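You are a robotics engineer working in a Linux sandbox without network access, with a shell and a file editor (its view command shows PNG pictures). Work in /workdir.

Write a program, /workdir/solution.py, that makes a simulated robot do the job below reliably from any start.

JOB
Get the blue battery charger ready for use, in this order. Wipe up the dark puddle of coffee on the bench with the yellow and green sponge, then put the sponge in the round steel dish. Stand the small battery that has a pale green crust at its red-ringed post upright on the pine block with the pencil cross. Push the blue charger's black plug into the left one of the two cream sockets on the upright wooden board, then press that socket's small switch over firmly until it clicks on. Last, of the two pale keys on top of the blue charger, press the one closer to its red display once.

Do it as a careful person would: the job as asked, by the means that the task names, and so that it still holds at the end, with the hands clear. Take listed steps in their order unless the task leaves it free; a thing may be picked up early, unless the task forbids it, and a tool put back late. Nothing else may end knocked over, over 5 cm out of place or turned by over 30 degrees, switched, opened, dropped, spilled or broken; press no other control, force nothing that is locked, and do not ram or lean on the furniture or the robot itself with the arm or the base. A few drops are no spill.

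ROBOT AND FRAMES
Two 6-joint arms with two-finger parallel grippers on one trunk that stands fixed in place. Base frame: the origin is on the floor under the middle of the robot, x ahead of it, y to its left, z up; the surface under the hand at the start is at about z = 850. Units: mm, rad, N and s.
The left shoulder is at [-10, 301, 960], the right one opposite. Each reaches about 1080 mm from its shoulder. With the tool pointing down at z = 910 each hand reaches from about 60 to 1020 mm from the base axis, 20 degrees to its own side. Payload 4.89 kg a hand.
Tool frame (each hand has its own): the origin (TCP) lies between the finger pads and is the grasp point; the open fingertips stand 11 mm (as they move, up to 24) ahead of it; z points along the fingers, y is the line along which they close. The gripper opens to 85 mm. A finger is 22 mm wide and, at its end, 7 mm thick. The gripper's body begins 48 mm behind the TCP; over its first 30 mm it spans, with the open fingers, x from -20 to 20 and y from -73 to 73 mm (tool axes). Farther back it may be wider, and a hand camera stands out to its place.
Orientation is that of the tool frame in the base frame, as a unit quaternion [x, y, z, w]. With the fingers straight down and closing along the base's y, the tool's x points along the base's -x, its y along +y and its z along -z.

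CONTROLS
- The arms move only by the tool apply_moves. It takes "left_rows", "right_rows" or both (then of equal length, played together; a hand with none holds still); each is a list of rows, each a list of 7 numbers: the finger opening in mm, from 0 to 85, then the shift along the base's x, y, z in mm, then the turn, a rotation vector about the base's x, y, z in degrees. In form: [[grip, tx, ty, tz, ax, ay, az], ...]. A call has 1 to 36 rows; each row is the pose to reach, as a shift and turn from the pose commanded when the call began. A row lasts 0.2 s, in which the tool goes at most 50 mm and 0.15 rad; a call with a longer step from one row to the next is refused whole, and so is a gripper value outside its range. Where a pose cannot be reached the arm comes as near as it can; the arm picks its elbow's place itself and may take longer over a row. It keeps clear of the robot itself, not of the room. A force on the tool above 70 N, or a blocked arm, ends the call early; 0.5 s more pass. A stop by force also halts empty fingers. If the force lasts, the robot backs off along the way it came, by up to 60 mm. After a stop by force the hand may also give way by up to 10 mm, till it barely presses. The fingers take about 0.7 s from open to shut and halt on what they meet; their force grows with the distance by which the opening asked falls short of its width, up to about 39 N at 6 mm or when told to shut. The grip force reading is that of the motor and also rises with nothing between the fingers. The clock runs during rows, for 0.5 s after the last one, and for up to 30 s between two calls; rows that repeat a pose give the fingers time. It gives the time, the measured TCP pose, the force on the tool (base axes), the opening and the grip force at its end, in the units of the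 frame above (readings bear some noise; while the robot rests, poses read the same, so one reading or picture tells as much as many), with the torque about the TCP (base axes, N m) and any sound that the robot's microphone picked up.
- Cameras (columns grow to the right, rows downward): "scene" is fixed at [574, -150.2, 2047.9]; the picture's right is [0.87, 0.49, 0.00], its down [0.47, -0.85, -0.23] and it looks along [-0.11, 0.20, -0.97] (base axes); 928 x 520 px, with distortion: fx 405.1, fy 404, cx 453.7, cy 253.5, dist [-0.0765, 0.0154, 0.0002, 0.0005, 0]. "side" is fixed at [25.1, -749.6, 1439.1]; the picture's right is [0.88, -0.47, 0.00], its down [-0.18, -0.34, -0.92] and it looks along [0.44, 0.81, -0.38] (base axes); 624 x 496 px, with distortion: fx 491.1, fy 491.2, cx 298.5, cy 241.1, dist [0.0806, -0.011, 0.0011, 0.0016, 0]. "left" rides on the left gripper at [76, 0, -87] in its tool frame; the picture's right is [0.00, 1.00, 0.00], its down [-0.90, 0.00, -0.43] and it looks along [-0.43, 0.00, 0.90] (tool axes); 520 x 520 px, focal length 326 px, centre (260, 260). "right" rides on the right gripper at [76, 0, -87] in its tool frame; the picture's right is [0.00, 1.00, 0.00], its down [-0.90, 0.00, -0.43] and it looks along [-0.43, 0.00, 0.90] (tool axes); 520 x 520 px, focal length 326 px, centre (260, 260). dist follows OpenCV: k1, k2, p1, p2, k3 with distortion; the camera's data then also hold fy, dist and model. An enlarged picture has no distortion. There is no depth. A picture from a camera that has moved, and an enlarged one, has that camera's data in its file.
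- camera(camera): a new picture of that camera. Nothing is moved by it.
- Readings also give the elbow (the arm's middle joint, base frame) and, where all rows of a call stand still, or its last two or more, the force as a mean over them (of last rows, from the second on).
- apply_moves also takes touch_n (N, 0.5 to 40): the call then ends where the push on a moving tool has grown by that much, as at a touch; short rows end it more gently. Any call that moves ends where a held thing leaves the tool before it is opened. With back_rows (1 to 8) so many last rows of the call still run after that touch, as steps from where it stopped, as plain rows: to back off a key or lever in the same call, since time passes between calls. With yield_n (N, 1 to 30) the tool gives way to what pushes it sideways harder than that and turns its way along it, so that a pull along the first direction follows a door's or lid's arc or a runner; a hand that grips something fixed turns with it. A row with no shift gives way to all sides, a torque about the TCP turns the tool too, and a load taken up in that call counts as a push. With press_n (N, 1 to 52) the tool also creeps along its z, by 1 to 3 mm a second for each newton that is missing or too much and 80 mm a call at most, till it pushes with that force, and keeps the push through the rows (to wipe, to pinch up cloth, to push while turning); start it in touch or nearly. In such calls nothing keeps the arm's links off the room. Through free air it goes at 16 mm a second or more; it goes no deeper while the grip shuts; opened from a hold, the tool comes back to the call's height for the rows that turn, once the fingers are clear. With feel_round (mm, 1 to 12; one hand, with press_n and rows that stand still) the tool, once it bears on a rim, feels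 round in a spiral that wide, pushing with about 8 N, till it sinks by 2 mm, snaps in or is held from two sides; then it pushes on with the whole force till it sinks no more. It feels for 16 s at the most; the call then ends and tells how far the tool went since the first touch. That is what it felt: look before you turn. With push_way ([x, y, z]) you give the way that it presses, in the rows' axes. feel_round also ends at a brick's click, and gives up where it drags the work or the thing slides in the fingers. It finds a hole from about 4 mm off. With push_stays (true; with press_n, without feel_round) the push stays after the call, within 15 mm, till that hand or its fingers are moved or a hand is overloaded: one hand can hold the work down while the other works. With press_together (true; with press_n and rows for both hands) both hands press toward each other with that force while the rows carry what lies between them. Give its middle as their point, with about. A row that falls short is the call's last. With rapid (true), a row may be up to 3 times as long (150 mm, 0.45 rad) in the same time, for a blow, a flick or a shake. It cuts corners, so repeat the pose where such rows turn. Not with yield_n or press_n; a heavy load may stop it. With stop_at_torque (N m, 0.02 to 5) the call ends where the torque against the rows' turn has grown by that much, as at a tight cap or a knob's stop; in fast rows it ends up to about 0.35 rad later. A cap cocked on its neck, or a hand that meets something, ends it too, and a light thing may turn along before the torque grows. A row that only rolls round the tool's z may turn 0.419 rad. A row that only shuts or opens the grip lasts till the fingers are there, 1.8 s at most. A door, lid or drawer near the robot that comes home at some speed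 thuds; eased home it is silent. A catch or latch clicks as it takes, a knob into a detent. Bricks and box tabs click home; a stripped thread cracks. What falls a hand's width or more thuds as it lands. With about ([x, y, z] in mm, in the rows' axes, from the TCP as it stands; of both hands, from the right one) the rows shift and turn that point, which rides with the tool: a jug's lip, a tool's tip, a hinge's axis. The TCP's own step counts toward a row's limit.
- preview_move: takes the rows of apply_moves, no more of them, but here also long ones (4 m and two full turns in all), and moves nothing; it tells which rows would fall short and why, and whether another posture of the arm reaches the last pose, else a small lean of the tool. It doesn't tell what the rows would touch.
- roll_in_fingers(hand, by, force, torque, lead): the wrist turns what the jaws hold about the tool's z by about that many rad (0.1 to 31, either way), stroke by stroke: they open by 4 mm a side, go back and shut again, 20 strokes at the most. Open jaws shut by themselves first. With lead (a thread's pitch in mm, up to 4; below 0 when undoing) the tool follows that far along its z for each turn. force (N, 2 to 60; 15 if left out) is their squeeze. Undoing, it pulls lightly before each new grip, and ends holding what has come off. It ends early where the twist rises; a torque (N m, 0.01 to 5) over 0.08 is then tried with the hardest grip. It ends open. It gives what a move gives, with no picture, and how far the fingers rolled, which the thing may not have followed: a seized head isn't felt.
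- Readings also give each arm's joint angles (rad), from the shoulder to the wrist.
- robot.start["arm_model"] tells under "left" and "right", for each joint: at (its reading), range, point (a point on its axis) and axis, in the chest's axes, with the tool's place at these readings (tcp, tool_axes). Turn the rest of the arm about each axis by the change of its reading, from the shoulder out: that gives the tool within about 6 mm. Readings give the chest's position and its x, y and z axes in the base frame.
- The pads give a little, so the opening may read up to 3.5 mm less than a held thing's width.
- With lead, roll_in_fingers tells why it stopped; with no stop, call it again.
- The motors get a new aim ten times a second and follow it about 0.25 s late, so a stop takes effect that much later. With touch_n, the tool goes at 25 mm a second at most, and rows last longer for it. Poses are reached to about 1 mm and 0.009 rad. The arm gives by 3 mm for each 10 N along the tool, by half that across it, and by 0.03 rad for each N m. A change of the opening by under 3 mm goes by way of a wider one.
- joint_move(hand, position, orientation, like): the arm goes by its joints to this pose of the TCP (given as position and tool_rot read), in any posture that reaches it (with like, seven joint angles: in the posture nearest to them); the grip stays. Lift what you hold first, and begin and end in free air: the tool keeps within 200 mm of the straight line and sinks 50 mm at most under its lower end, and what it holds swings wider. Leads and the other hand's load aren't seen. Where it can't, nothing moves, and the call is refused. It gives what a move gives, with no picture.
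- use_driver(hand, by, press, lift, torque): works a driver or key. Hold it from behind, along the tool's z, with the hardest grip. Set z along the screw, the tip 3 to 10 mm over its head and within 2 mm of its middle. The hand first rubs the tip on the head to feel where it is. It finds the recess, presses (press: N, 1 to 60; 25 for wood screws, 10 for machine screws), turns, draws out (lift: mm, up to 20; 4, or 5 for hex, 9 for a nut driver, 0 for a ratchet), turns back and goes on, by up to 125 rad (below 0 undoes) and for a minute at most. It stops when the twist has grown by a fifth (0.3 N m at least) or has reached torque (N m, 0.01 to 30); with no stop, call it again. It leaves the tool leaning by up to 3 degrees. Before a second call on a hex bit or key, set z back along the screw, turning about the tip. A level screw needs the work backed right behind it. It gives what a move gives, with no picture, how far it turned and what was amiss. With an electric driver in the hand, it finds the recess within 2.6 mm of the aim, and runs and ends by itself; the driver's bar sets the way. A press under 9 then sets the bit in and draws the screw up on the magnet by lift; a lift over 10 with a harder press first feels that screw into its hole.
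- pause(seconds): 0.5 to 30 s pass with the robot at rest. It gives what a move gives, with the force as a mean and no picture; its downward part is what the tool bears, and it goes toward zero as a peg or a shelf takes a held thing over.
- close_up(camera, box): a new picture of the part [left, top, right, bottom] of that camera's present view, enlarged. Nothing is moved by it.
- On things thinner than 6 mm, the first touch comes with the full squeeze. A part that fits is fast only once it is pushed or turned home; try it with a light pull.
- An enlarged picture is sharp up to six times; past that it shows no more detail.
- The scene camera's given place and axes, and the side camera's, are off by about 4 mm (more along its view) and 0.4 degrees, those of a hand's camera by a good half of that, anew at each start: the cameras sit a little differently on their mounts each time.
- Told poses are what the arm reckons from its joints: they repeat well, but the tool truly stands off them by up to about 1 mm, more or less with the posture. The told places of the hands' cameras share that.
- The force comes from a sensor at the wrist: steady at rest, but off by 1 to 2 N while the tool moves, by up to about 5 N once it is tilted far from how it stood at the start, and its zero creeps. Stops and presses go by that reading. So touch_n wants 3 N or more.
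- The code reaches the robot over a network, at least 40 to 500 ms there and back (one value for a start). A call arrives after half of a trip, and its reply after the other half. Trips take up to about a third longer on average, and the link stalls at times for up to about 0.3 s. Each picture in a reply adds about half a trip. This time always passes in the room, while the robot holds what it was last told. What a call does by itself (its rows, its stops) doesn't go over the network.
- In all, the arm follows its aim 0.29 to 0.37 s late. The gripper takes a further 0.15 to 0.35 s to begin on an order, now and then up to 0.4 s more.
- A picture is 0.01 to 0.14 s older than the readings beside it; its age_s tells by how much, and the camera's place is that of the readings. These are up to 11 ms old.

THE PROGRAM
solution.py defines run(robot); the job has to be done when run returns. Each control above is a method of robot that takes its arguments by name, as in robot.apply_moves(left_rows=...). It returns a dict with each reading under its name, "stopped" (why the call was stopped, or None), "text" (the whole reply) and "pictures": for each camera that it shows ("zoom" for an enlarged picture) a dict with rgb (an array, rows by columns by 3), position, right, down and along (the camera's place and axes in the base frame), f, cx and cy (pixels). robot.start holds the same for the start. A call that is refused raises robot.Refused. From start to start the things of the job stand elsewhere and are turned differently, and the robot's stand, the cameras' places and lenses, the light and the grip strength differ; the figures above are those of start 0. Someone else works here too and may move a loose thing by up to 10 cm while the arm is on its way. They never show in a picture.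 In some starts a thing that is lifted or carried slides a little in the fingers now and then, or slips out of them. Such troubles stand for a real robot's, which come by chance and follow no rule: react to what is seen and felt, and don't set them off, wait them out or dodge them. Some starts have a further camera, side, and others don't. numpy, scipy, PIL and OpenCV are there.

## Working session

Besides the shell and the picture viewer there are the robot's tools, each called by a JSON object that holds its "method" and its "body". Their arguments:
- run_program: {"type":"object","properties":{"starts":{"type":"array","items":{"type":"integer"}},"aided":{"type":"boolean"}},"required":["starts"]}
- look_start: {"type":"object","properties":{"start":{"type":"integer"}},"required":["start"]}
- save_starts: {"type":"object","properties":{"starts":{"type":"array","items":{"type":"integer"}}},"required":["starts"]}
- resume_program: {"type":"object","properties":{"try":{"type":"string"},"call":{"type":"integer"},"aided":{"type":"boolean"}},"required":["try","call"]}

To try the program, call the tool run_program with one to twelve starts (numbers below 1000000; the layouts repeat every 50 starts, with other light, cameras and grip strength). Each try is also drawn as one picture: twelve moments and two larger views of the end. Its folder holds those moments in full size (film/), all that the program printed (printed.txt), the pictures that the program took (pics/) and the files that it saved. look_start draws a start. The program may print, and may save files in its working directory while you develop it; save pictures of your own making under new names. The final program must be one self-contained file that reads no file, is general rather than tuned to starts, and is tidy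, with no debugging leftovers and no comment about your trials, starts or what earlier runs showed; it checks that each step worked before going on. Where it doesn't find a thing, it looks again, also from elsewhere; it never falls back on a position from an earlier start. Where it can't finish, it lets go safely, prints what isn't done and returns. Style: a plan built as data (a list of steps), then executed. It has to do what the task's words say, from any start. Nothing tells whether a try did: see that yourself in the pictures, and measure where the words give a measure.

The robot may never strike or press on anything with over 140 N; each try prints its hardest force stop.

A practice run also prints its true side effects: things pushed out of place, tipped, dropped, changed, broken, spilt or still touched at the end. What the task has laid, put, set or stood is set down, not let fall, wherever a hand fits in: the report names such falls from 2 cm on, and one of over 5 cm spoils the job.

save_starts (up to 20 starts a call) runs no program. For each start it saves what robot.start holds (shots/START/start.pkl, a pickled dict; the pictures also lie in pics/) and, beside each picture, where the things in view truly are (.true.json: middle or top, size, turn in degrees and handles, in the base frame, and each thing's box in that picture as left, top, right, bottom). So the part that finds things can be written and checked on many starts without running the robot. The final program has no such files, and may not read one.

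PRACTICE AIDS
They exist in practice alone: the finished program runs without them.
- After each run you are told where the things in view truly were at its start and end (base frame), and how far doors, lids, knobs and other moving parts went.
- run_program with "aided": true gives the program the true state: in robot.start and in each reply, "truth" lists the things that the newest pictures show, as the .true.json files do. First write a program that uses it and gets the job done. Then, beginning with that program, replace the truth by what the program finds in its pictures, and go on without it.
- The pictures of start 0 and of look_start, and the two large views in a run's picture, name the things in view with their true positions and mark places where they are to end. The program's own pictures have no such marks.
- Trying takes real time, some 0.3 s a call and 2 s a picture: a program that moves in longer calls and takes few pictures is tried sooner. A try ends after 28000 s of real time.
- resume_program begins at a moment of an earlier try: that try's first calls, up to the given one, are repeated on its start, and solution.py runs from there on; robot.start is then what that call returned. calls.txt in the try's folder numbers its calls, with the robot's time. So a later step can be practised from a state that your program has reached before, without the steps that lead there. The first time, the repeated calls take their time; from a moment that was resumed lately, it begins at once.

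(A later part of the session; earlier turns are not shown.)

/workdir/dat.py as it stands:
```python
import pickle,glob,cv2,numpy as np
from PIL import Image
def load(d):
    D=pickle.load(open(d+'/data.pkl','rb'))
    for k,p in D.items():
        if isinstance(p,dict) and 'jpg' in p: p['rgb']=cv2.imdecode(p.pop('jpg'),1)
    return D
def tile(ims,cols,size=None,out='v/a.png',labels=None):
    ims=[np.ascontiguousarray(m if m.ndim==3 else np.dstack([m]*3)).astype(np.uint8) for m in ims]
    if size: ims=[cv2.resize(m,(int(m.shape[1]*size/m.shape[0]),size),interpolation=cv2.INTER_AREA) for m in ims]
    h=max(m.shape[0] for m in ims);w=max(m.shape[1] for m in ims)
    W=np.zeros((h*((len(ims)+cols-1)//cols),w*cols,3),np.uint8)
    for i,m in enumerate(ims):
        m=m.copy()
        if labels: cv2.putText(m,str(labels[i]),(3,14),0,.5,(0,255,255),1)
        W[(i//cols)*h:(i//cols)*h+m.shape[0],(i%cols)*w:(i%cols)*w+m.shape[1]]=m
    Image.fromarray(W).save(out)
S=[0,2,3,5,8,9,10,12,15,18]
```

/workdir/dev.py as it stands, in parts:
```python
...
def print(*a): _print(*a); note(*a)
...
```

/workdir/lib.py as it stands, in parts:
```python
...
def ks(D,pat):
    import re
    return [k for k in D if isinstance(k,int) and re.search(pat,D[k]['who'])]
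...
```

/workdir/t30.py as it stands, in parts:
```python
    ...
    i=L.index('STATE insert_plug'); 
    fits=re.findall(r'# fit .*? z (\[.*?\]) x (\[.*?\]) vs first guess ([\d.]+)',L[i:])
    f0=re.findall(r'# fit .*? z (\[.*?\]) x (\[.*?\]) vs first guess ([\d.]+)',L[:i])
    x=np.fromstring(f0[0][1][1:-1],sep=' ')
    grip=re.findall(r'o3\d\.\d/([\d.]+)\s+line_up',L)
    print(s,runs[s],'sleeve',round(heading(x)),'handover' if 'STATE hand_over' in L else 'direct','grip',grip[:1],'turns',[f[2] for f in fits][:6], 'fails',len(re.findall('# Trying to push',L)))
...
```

```bash
cd /workdir; grep -B7 -A1 "fell short" runs/020_start170/log.txt | cut -c1-210 | head -60; echo; sed -n '/STATE insert_plug/,/DEPTH/p' runs/020_start115/log.txt | cut -c1-230 | head -40
```

```text
87 pic right close_picture < view_along < measure_held_plug < hand_over < plug_in
88 t205.4 r [548.3, -93.9, 1131.8] F[1.7, -0.5, 0.1] T[0.07, 0.27, 0.06] o85.1/0.0  travel_to_any < view_along < measure_held_plug < hand_over < plug_in  
89 pic right close_picture < view_along < measure_held_plug < hand_over < plug_in
90 pic left close_picture < measure_held_plug < hand_over < plug_in
   # fit 0.67 [0.64 0.73 0.7 ] [ 543.97  -21.56 1010.44] z [ 0.06 -0.65 -0.76] x [1.   0.06 0.03] vs first guess 3.87 [-0.44 -6.15 -1.18] off [1.26 0.88 0.09]
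91 t210.6 r [488.4, 26.7, 1064.9] F[-2.0, 2.4, 1.0] T[-0.19, -0.14, -0.15] o85.1/0.0  grasp_plug < hand_over < plug_in  
92 t211.5 r [487.9, 27.1, 1065.0] F[-1.6, 2.5, 1.7] T[-0.14, -0.05, -0.2] o85.1/0.2  grasp_plug < hand_over < plug_in  
   # Trying to push the plug into the left socket: the right hand fell short of its aim.
93 t213.1 r [487.9, 27.0, 1065.0] F[-1.7, 2.6, 1.3] T[-0.18, -0.09, -0.2] o85.1/0.1 {'seconds': 1.0} recover  
94 t214.4 r [487.9, 27.0, 1065.0] F[-1.8, 2.6, 1.3] T[-0.17, -0.1, -0.19] o85.1/0.0  set_grip < recover  
   # STATE hand_over call 94 t 214.4
   # WINDING -10.94
95 t215.8 l [588.4, 1.9, 1032.9] F[0.8, -1.7, 0.8] T[0.23, 0.04, -0.21] o12.7/22.5  hand_over < plug_in  
96 t217.0 r [486.2, 23.1, 1066.8] F[-1.7, 2.1, 1.3] T[-0.15, -0.06, -0.17] o85.1/0.0  travel_to_any < view_along < measure_held_plug < hand_over < plug_in  
97 t217.9 r [486.2, 23.2, 1066.7] F[-1.5, 1.9, 1.5] T[-0.12, -0.02, -0.16] o85.1/0.0  travel_to_any < view_along < measure_held_plug < hand_over < plug_in  
   # Trying to push the plug into the left socket: the right hand fell short of its aim.
98 t219.5 r [486.2, 23.2, 1066.8] F[-1.9, 1.8, 1.5] T[-0.12, -0.07, -0.13] o85.1/0.0 {'seconds': 1.0} recover  
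99 t220.8 r [486.2, 23.2, 1066.8] F[-1.8, 1.6, 1.4] T[-0.11, -0.07, -0.12] o85.1/0.0  set_grip < recover  
   # STATE hand_over call 99 t 220.8
   # WINDING -12.48
100 t222.2 l [588.4, 1.8, 1032.8] F[1.0, -1.8, 0.7] T[0.23, 0.07, -0.24] o12.7/22.4  hand_over < plug_in  
101 t223.1 r [486.2, 23.2, 1066.7] F[-1.7, 1.8, 1.0] T[-0.15, -0.1, -0.14] o85.1/0.0  travel_to_any < view_along < measure_held_plug < hand_over < plug_in  
102 t224.0 r [486.2, 23.2, 1066.8] F[-1.5, 1.9, 1.3] T[-0.13, -0.07, -0.17] o85.1/0.0  travel_to_any < view_along < measure_held_plug < hand_over < plug_in  
   # Trying to push the plug into the left socket: the right hand fell short of its aim.
103 t225.6 r [486.2, 23.2, 1066.7] F[-1.5, 1.7, 1.3] T[-0.13, -0.07, -0.16] o85.1/0.0 {'seconds': 1.0} recover  

   # STATE insert_plug call 100 t 238.8
101 t243.5 r [564.7, -199.7, 996.8] F[-2.2, 0.6, -0.3] T[0.08, -0.09, 0.04] o36.4/22.8  line_up < insert_plug < plug_in  
102 t247.7 l [459.4, -65.0, 1076.0] F[-2.2, 0.7, 0.2] T[-0.06, -0.24, 0.12] o84.8/0.1  travel_to_any < view_along < measure_held_plug < line_up < insert_plug  
103 pic left close_picture < view_along < measure_held_plug < line_up < insert_plug
104 t249.7 l [492.2, -24.3, 1042.7] F[-3.1, 1.0, -0.2] T[-0.13, -0.28, 0.28] o84.8/0.0  travel_to_any < view_along < measure_held_plug < line_up < insert_plug  
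105 pic left close_picture < view_along < measure_held_plug < line_up < insert_plug
106 t252.2 l [593.2, -76.6, 1054.4] F[-2.1, 2.4, -1.2] T[-0.39, -0.2, 0.24] o84.8/0.0  travel_to_any < view_along < measure_held_plug < line_up < insert_plug  
107 pic left close_picture < view_along < measure_held_plug < line_up < insert_plug
108 pic right close_picture < measure_held_plug < line_up < insert_plug < plug_in
   # fit 0.75 [0.75 0.87 0.59] [ 586.92 -200.54  984.71] z [ 1.   -0.   -0.03] x [-0.03  0.05 -1.  ] vs first guess 2.79 [ 1.49 -1.39 -1.16] off [1.89 1.94 1.41 0.17]
   # AIM [ 630.88 -199.76  984.93]
109 t255.5 r [586.0, -199.1, 996.3] F[-3.5, 0.6, 0.0] T[0.06, -0.16, 0.06] o36.4/22.2  ease_pins_in < insert_plug < plug_in  
110 t256.4 r [587.6, -198.4, 996.5] F[-3.1, 0.8, 0.2] T[0.05, -0.11, 0.03] o36.4/22.1  ease_pins_in < insert_plug < plug_in  
111 t257.3 r [588.4, -198.0, 996.4] F[-3.4, 0.4, -0.2] T[0.07, -0.17, 0.07] o36.4/22.1  ease_pins_in < insert_plug < plug_in  
112 t258.2 r [590.5, -198.0, 996.3] F[-3.3, 0.9, -0.4] T[0.05, -0.16, 0.03] o36.4/21.9  ease_pins_in < insert_plug < plug_in  
113 t259.1 r [591.0, -198.5, 996.4] F[-6.1, 1.7, -0.5] T[0.05, -0.18, 0.0] o36.4/22.2  ease_pins_in < insert_plug < plug_in  
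114 t260.1 r [590.8, -198.9, 996.1] F[-9.2, 1.4, -0.4] T[0.05, -0.1, -0.01] o36.4/22.3  ease_pins_in < insert_plug < plug_in  
115 t277.0 r [591.0, -198.0, 996.9] F[-8.5, 0.7, -0.5] T[0.09, -0.05, 0.0] o36.4/22.3 {'press_n': 16.0, 'push_way': [1, 0, 0], 'feel_round': 2.0} push < ease_pins_in < insert_plug < plug_in  {'the right tool went since the first t
   TEXT t: 277.0 | the right tool went since the first touch: [0.0, 0.9, 0.8]
   # DEPTH False
   # STATE insert_plug call 118 t 282.6
119 t287.1 l [359.9, 439.9, 1259.5] F[0.3, -0.2, -0.1] T[0.05, 0.04, 0.0] o84.8/0.0  park < make_way < line_up < insert_plug < plug_in  
120 t288.3 r [562.0, -198.2, 996.4] F[-1.9, -0.3, 0.0] T[0.07, -0.18, 0.09] o36.4/22.0  line_up < insert_plug < plug_in  
121 t292.4 l [458.9, -65.8, 1075.1] F[-2.1, 0.3, 0.1] T[-0.02, -0.24, 0.14] o84.8/0.1  travel_to_any < view_along < measure_held_plug < line_up < insert_plug  
122 pic left close_picture < view_along < measure_held_plug < line_up < insert_plug
123 t294.4 l [491.6, -24.6, 1041.6] F[-2.7, 0.7, -0.2] T[-0.09, -0.26, 0.27] o84.8/0.1  travel_to_any < view_along < measure_held_plug < line_up < insert_plug  
124 pic left close_picture < view_along < measure_held_plug < line_up < insert_plug
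125 t296.9 l [592.2, -77.0, 1053.0] F[-2.1, 2.6, -1.0] T[-0.39, -0.16, 0.24] o84.8/0.1  travel_to_any < view_along < measure_held_plug < line_up < insert_plug  
126 pic left close_picture < view_along < measure_held_plug < line_up < insert_plug
127 pic right close_picture < measure_held_plug < line_up < insert_plug < plug_in
   # fit 0.76 [0.81 0.84 0.42] [ 582.11 -199.24  984.9 ] z [ 0.97  0.03 -0.23] x [-0.23  0.01 -0.97] vs first guess 13.44 [-2.41  0.3  -0.04] off [0.23 0.99 1.22 0.17]
128 t301.9 l [360.7, 439.3, 1260.2] F[0.6, -0.1, -0.2] T[0.03, 0.08, 0.01] o84.8/0.0  park < make_way < line_up < insert_plug < plug_in  
129 t303.9 r [562.0, -198.3, 991.6] F[-2.0, 0.3, 0.3] T[0.02, -0.06, 0.05] o36.4/22.5  line_up < insert_plug < plug_in  
130 t308.0 l [458.2, -66.0, 1074.7] F[-1.9, 0.4, 0.4] T[0.0, -0.21, 0.12] o84.8/0.1  travel_to_any < view_along < measure_held_plug < line_up < insert_plug  
131 pic left close_picture < view_along < measure_held_plug < line_up < insert_plug
132 t310.1 l [490.8, -24.8, 1041.7] F[-2.7, 0.6, -0.5] T[-0.11, -0.28, 0.28] o84.8/0.1  travel_to_any < view_along < measure_held_plug < line_up < insert_plug  
133 pic left close_picture < view_along < measure_held_plug < line_up < insert_plug
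134 t312.5 l [592.4, -77.5, 1053.6] F[-1.9, 2.5, -1.1] T[-0.39, -0.17, 0.21] o84.8/0.0  travel_to_any < view_along < measure_held_plug < line_up < insert_plug  
135 pic left close_picture < view_along < measure_held_plug < line_up < insert_plug
136 pic right close_picture < measure_held_plug < line_up < insert_plug < plug_in
```

```bash
cd /workdir && cat > t31.py <<'E'
from lib import *
import re,os,sys
ims=[];lab=[]
for d in sorted(glob.glob(f'runs/{sys.argv[1]}_start*')):
    D=load(d); k=ks(D,'measure_held_plug < line_up'); s=d.split('start')[1]
    if not k: continue
    ims+=[D[k[2]]['rgb'],D[k[3]]['rgb']]; lab+=[s,s]
    L=open(d+'/log.txt').read(); i=L.index('STATE insert_plug')
    print(s,[round(float(w)) for w in re.findall(r'WINDING (\S+)',L)],re.findall(r'vs first guess ([\d.]+)',L[i:]),'feel' if 'feel_round' in L else '', re.findall(r'o3\d\.\d/([\d.]+)\s+line_up',L)[:1])
tile(ims,8,200,labels=lab)
E
python t31.py 020
```

```text
100 [-98, -98, 89, 89, 168] ['1.66'] feel ['29.9']
105 [-144, -144, 83, 83, 158] ['3.46'] feel ['26.0']
107 [-44, 192] ['2.23'] feel ['36.8']
110 [-107, -107, 89, 89, 171] ['3.07']  ['29.7']
115 [-187, -187, 83, 83, 164] ['2.79', '13.44', '1.21'] feel ['22.8']
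170 [-206, -207, -11, -12, -74, -160, -160, 93, 93, 196] ['4.67', '3.46'] feel ['21.8']
177 [-192, -192, 92, 92, 188] ['1.17']  ['38.1']
32 [-183, -183, 92, 91, 187] ['9.08', '1.29'] feel ['27.9']
33 [-186, -186, 83, 83, 156] ['1.0'] feel ['38.2']
72 [-10, 179] ['4.12'] feel ['34.2']
73 [-75, -75, 88, 88, 174] ['1.85']  ['32.4']
88 [-84, 189] ['2.54']  ['30.7']
```

View /workdir/v/a.png

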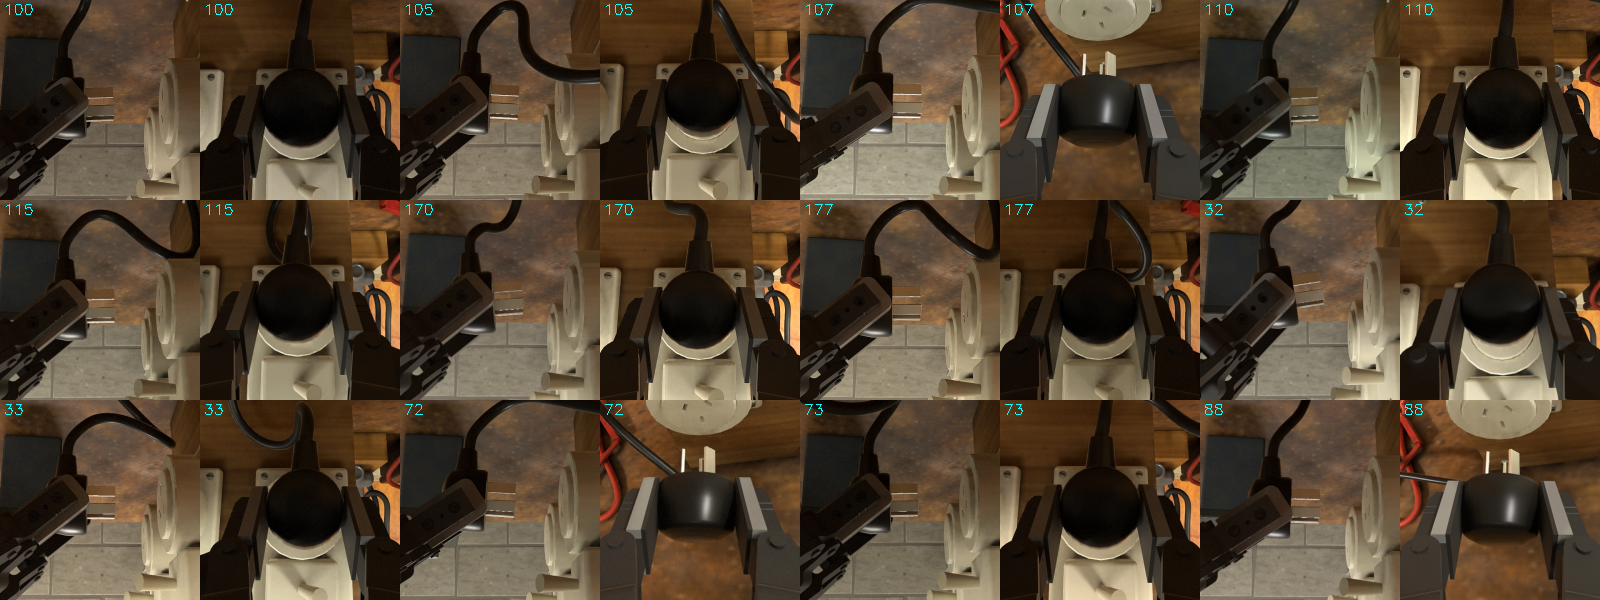

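```bash
cd /workdir; ls; wc -l src/*.py; cat build.sh; cat src/z_run.py
```

```text
__pycache__
build.sh
dat.py
dev.py
ed.py
ex1.py
ex2.py
ex3.py
ex4.py
exp1.py
ins.py
lib.py
lib0.py
mkplugs.py
mkset.py
mkviews.py
mont.py
pics
pics.py
resume.py
runs
shots
show_truth.py
solution.py
src
src_016
src_019
start0
t1.py
t10.py
t11.py
t12.py
t13.py
t14.py
t15.py
t16.py
t17.py
t18.py
t19.py
t2.py
t20.py
t21.py
t22.py
t23.py
t24.py
t25.py
t26.py
t27.py
t28.py
t29.py
t3.py
t30.py
t31.py
t32.py
t33.py
t34.py
t35.py
t4.py
t5.py
t6.py
t7.py
t8.py
t9.py
t_kin.py
v
views.pkl
   253 src/a_core.py
   220 src/b_view.py
   243 src/c_find.py
   189 src/d_plug.py
   116 src/e_fixed.py
   168 src/f_room.py
   265 src/g_job.py
   306 src/h_steps.py
   492 src/i_power.py
    42 src/z_run.py
  2294 total
#!/bin/bash
# usage: build.sh [extra dev files]
cd /workdir; cat src/[a-z]_*.py "$@" > solution.py; python3 -m py_compile solution.py && wc -l solution.py


# ---------------------------------------------------------------- the plan

PLAN = [
    {"what": "find the things on the bench", "do": "look_round", "tries": 2},
    {"what": "wipe up the coffee", "do": "wipe_up_coffee", "tries": 5},
    {"what": "put the sponge in the dish", "do": "stow_sponge", "tries": 5},
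    {"what": "stand the battery on the block", "do": "stand_battery", "tries": 8},
    {"what": "push the plug into the left socket", "do": "plug_in", "tries": 12},
    {"what": "switch the socket on", "do": "switch_on", "tries": 3},
    {"what": "press the key nearer the display", "do": "press_key", "tries": 3},
    {"what": "see that the sponge and the battery have stayed in place", "do": "see_all_holds", "tries": 3},
    {"what": "take the hands clear", "do": "clear_hands", "tries": 2},
]


def attempt(job, step):
    """Carries out one step of the plan, afresh after each trouble; tells whether it worked."""
    last = None
    for _ in range(step["tries"]):
        try:
            if last:
                job.recover()
            if isinstance(last, NoRoom):
                job.look_afresh()
            getattr(job, step["do"])()
            return True
        except (Trouble, job.rig.robot.Refused) as trouble:
            print(f"Trying to {step['what']}: {trouble}.")
            last = trouble
    return False


def run(robot):
    job = Job(robot)
    for index, step in enumerate(PLAN):
        if not attempt(job, step):
            attempt(job, {"what": "let go safely", "do": "let_go", "tries": 2})
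            print("Not done: " + "; ".join(later["what"] for later in PLAN[index:]) + ".")
            return
    print("The job is done.")
```

```bash
cd /workdir; cat src/a_core.py
```

```text
import itertools
import math

import cv2
import numpy as np
from scipy import ndimage
from scipy.spatial.transform import Rotation

HANDS = ("left", "right")
OTHER = {"left": "right", "right": "left"}
UP = np.array([0.0, 0.0, 1.0])
DOWN = np.diag([-1.0, 1.0, -1.0])            # tool with its fingers straight down
CAMERA_AT = np.array([76.0, 0.0, -87.0])     # hand camera, tool frame
CAMERA_AXES = np.array([[0.0, 1.0, 0.0], [-0.9027, 0.0, -0.4302], [-0.4302, 0.0, 0.9027]])
CAMERA_F, CAMERA_PX = 325.8, 520
OPEN = 85.0


class Trouble(Exception):
    """A step did not work out and should be tried afresh."""


class NoRoom(Trouble):
    """By what is known of the bench, a hand cannot get where it must."""


# ---------------------------------------------------------------- geometry

def vec(*values):
    return np.array(values, float)


def unit(v):
    return v / max(np.linalg.norm(v), 1e-9)


def turn(axis, degrees):
    """Rotation matrix about "x", "y" or "z"."""
    c, s = math.cos(math.radians(degrees)), math.sin(math.radians(degrees))
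    return np.array({"x": [[1, 0, 0], [0, c, -s], [0, s, c]],
                     "y": [[c, 0, s], [0, 1, 0], [-s, 0, c]],
                     "z": [[c, -s, 0], [s, c, 0], [0, 0, 1]]}[axis], float)


def wrap(degrees, period=360.0):
    return (degrees + period / 2) % period - period / 2


def heading(v):
    return math.degrees(math.atan2(v[1], v[0]))


def angle_between(a, b):
    return math.degrees(math.acos(np.clip(unit(a) @ unit(b), -1, 1)))


def ring(radius, count=48):
    angles = np.arange(count) * 2 * np.pi / count
    return radius * np.stack([np.cos(angles), np.sin(angles)], 1)


def corners(low, high):
    return np.array([[x, y, z] for x in (low[0], high[0]) for y in (low[1], high[1]) for z in (low[2], high[2])], float)


class Pose:
    """A frame: origin p (mm) and axes R."""

    def __init__(self, p=(0, 0, 0), R=None):
        self.p = np.array(p, float)
        self.R = np.eye(3) if R is None else np.array(R, float)

    def __matmul__(self, other):
        return Pose(self.p + self.R @ other.p, self.R @ other.R)

    def __call__(self, points):
        return np.asarray(points, float) @ self.R.T + self.p

    def inv(self):
        return Pose(-self.R.T @ self.p, self.R.T)

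    def shifted(self, by):
        return Pose(self.p + by, self.R)

    def backed(self, mm):
        """The pose drawn back along its own z."""
        return self.shifted(-mm * self.R[:, 2])

    def nudged(self, delta):
        """The pose shifted (mm) and turned (rad) about its origin, in outer axes."""
        return Pose(self.p + delta[:3], Rotation.from_rotvec(delta[3:6]).as_matrix() @ self.R)

    def angle_to(self, other):
        return math.degrees(math.acos(np.clip((np.trace(self.R.T @ other.R) - 1) / 2, -1, 1)))


def tip_reach(opening):
    """How far the fingertips stand ahead of the TCP at an opening."""
    return float(np.interp(opening, [0, 20, 40, 60, 75, 85], [24.0, 23.8, 22.2, 18.8, 14.7, 11.0]))


# ---------------------------------------------------------------- the arms

class Arm:
    """Closed-form kinematics of one arm in its elbow-up posture."""

    def __init__(self, start, hand):
        model = start["arm_model"][hand]
        point = np.array(model["point"]) + start["chest position"]
        tcp = np.array(model["tcp"]) + start["chest position"]
        across = np.array(model["axis"][1])
        self.side = 1.0 if hand == "right" else -1.0
        self.base = point[0]
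        self.limits = np.degrees(np.delete(model["range"], 2, axis=0))
        self.upper = np.linalg.norm(np.cross(point[3] - point[1], across))
        self.fore = np.linalg.norm(np.cross(point[4] - point[3], across))
        self.offset = (point[5] - point[0]) @ across
        self.wrist = (tcp - point[5]) @ (-self.side * np.array(model["axis"][5]))
        self.hand = (tcp - point[5]) @ np.array(model["tool_axes"])[2]

    def solve(self, pose):
        """Joint angles (degrees) and joint places for a tool pose; None if out of reach."""
        hub = pose.p - self.hand * pose.R[:, 2]
        radial = np.hypot(*(hub - self.base)[:2])
        if radial < abs(self.offset) + 20:
            return None
        swing = heading(hub - self.base) - math.degrees(math.asin(self.offset / radial))
        plane = turn("z", swing)
        m = plane.T @ pose.R @ DOWN
        pitch = math.degrees(math.atan2(m[0, 2], m[2, 2]))
        roll = -math.degrees(math.asin(np.clip(m[1, 2], -1, 1)))
        twist = math.degrees(math.atan2(m[1, 0], m[1, 1]))
        bend = hub - self.wrist * (plane @ turn("y", pitch))[:, 0]
        ahead, _, above = plane.T @ (bend - self.base)
        span = math.hypot(ahead, above)
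        cosine = (span ** 2 - self.upper ** 2 - self.fore ** 2) / (2 * self.upper * self.fore)
        if abs(cosine) > 1:
            return None
        elbow = math.acos(cosine)
        lift = math.atan2(ahead, above) - math.atan2(self.fore * math.sin(elbow), self.upper + self.fore * cosine)
        joints = vec(self.side * swing, math.degrees(lift), math.degrees(elbow), math.degrees(lift + elbow) - pitch,
                     90 - self.side * roll, -self.side * twist)
        knee = self.base + plane @ vec(self.upper * math.sin(lift), 0, self.upper * math.cos(lift))
        return {"joints": joints, "yaw": swing + twist, "elbow": knee, "hub": hub, "bend": bend,
                "forearm_end": bend - self.offset * plane[:, 1], "inward": self.side * plane[:, 1]}

    def reaches(self, pose, margin=4.0):
        """The solution if the pose is comfortably within the joints' ranges."""
        s = self.solve(pose)
        if s is None or abs(s["joints"][4] - 90) > 68 or s["joints"][2] < 15:
            return None
        inside = (s["joints"] > self.limits[:, 0] + margin) & (s["joints"] < self.limits[:, 1] - margin)
        return s if inside.all() else None

    def between(self, a, b):
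        """Function from 0..1 to the poses of a straight move that turns the way the wrist allows."""
        parts = []
        for pose in (a, b):
            m = pose.R @ DOWN
            yaw = math.degrees(math.atan2(m[1, 0] - m[0, 1], m[0, 0] + m[1, 1]))
            s = self.solve(pose)
            if s is not None:
                yaw = s["yaw"] + wrap(yaw - s["yaw"])
            parts.append(np.r_[pose.p, yaw, Rotation.from_matrix(m @ turn("z", -yaw)).as_rotvec()])
        if a.angle_to(b) < 8:
            parts[1][3] = parts[0][3] + wrap(parts[1][3] - parts[0][3])

        def at(t):
            x = parts[0] + t * (parts[1] - parts[0])
            return Pose(x[:3], Rotation.from_rotvec(x[4:]).as_matrix() @ turn("z", x[3]) @ DOWN)
        return at


class Rig:
    """The robot's controls, with the latest readings."""

    def __init__(self, robot):
        self.robot = robot
        self.now = robot.start
        self.arms = {hand: Arm(robot.start, hand) for hand in HANDS}
        self.grip = {hand: OPEN for hand in HANDS}
        self.camera_error = {hand: np.zeros(3) for hand in HANDS}
        self.sounds = ""

    def call(self, name, **arguments):
        reply = getattr(self.robot, name)(**arguments)
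        if "left_position" in reply:
            self.now = reply
            self.sounds += str(reply.get("heard") or "")
        return reply

    def pose(self, hand):
        return Pose(self.now[hand + "_position"], Rotation.from_quat(self.now[hand + "_tool_rot"]).as_matrix())

    def opening(self, hand):
        return self.now[hand + "_opening"]

    def wrench(self, hand):
        """Force (N) and torque (N mm) on the tool."""
        return np.r_[self.now[hand + "_contact_force"], 1000 * np.array(self.now[hand + "_wrist_torque"])]

    def listen(self):
        self.sounds = ""

    def heard(self, sound):
        """Whether that sound has come since the robot began to listen."""
        return sound in self.sounds

    def rows(self, hand, poses):
        here = self.pose(hand)
        return [[float(self.grip[hand]), *map(float, pose.p - here.p),
                 *map(float, Rotation.from_matrix(pose.R @ here.R.T).as_rotvec(degrees=True))] for pose in poses]

    def steps(self, hand, targets, mm, degrees):
        """Poses, one for each row, along straight moves through the targets."""
        poses, here = [], self.pose(hand)
        for target in targets:
            at = self.arms[hand].between(here, target)
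            swept = sum(at(t / 8).angle_to(at((t + 1) / 8)) for t in range(8))
            count = max(1, math.ceil(np.linalg.norm(target.p - here.p) / mm), math.ceil(swept / degrees))
            marks = np.arange(1, count + 1) / count
            if count > 2:
                marks = np.r_[0.4 / count, marks[:-1], 1 - 0.3 / count, 1]
            poses += [at(t) for t in marks]
            here = target
        return poses

    def play(self, hand, poses, **options):
        """Plays the poses as rows; returns why that was stopped, or None."""
        for first in range(0, len(poses), 36):
            stopped = self.call("apply_moves", **{hand + "_rows": self.rows(hand, poses[first:first + 36])}, **options)["stopped"]
            if stopped:
                return stopped
        return None

    def move(self, hand, *targets, mm=40.0, degrees=7.0):
        """A move through free air. One that begins under load ends a little short, and is completed."""
        for way in (targets, targets[-1:]):
            stopped = self.play(hand, self.steps(hand, way, mm, degrees) + [way[-1]])
            if stopped:
                raise Trouble(f"the {hand} hand was stopped on its way: {stopped}")
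            if np.linalg.norm(self.pose(hand).p - way[-1].p) < 10 and self.pose(hand).angle_to(way[-1]) < 4:
                return
        raise Trouble(f"the {hand} hand fell short of its aim")

    def feel(self, hand, target, newtons, mm=4.0):
        """A slow move that ends at a touch; tells whether there was one."""
        return self.play(hand, self.steps(hand, [target], mm, 2.0), touch_n=newtons) is not None

    def set_grip(self, hand, opening):
        self.grip[hand] = float(np.clip(opening, 0, OPEN))
        self.play(hand, [self.pose(hand)] * 3)
        return self.opening(hand)
```

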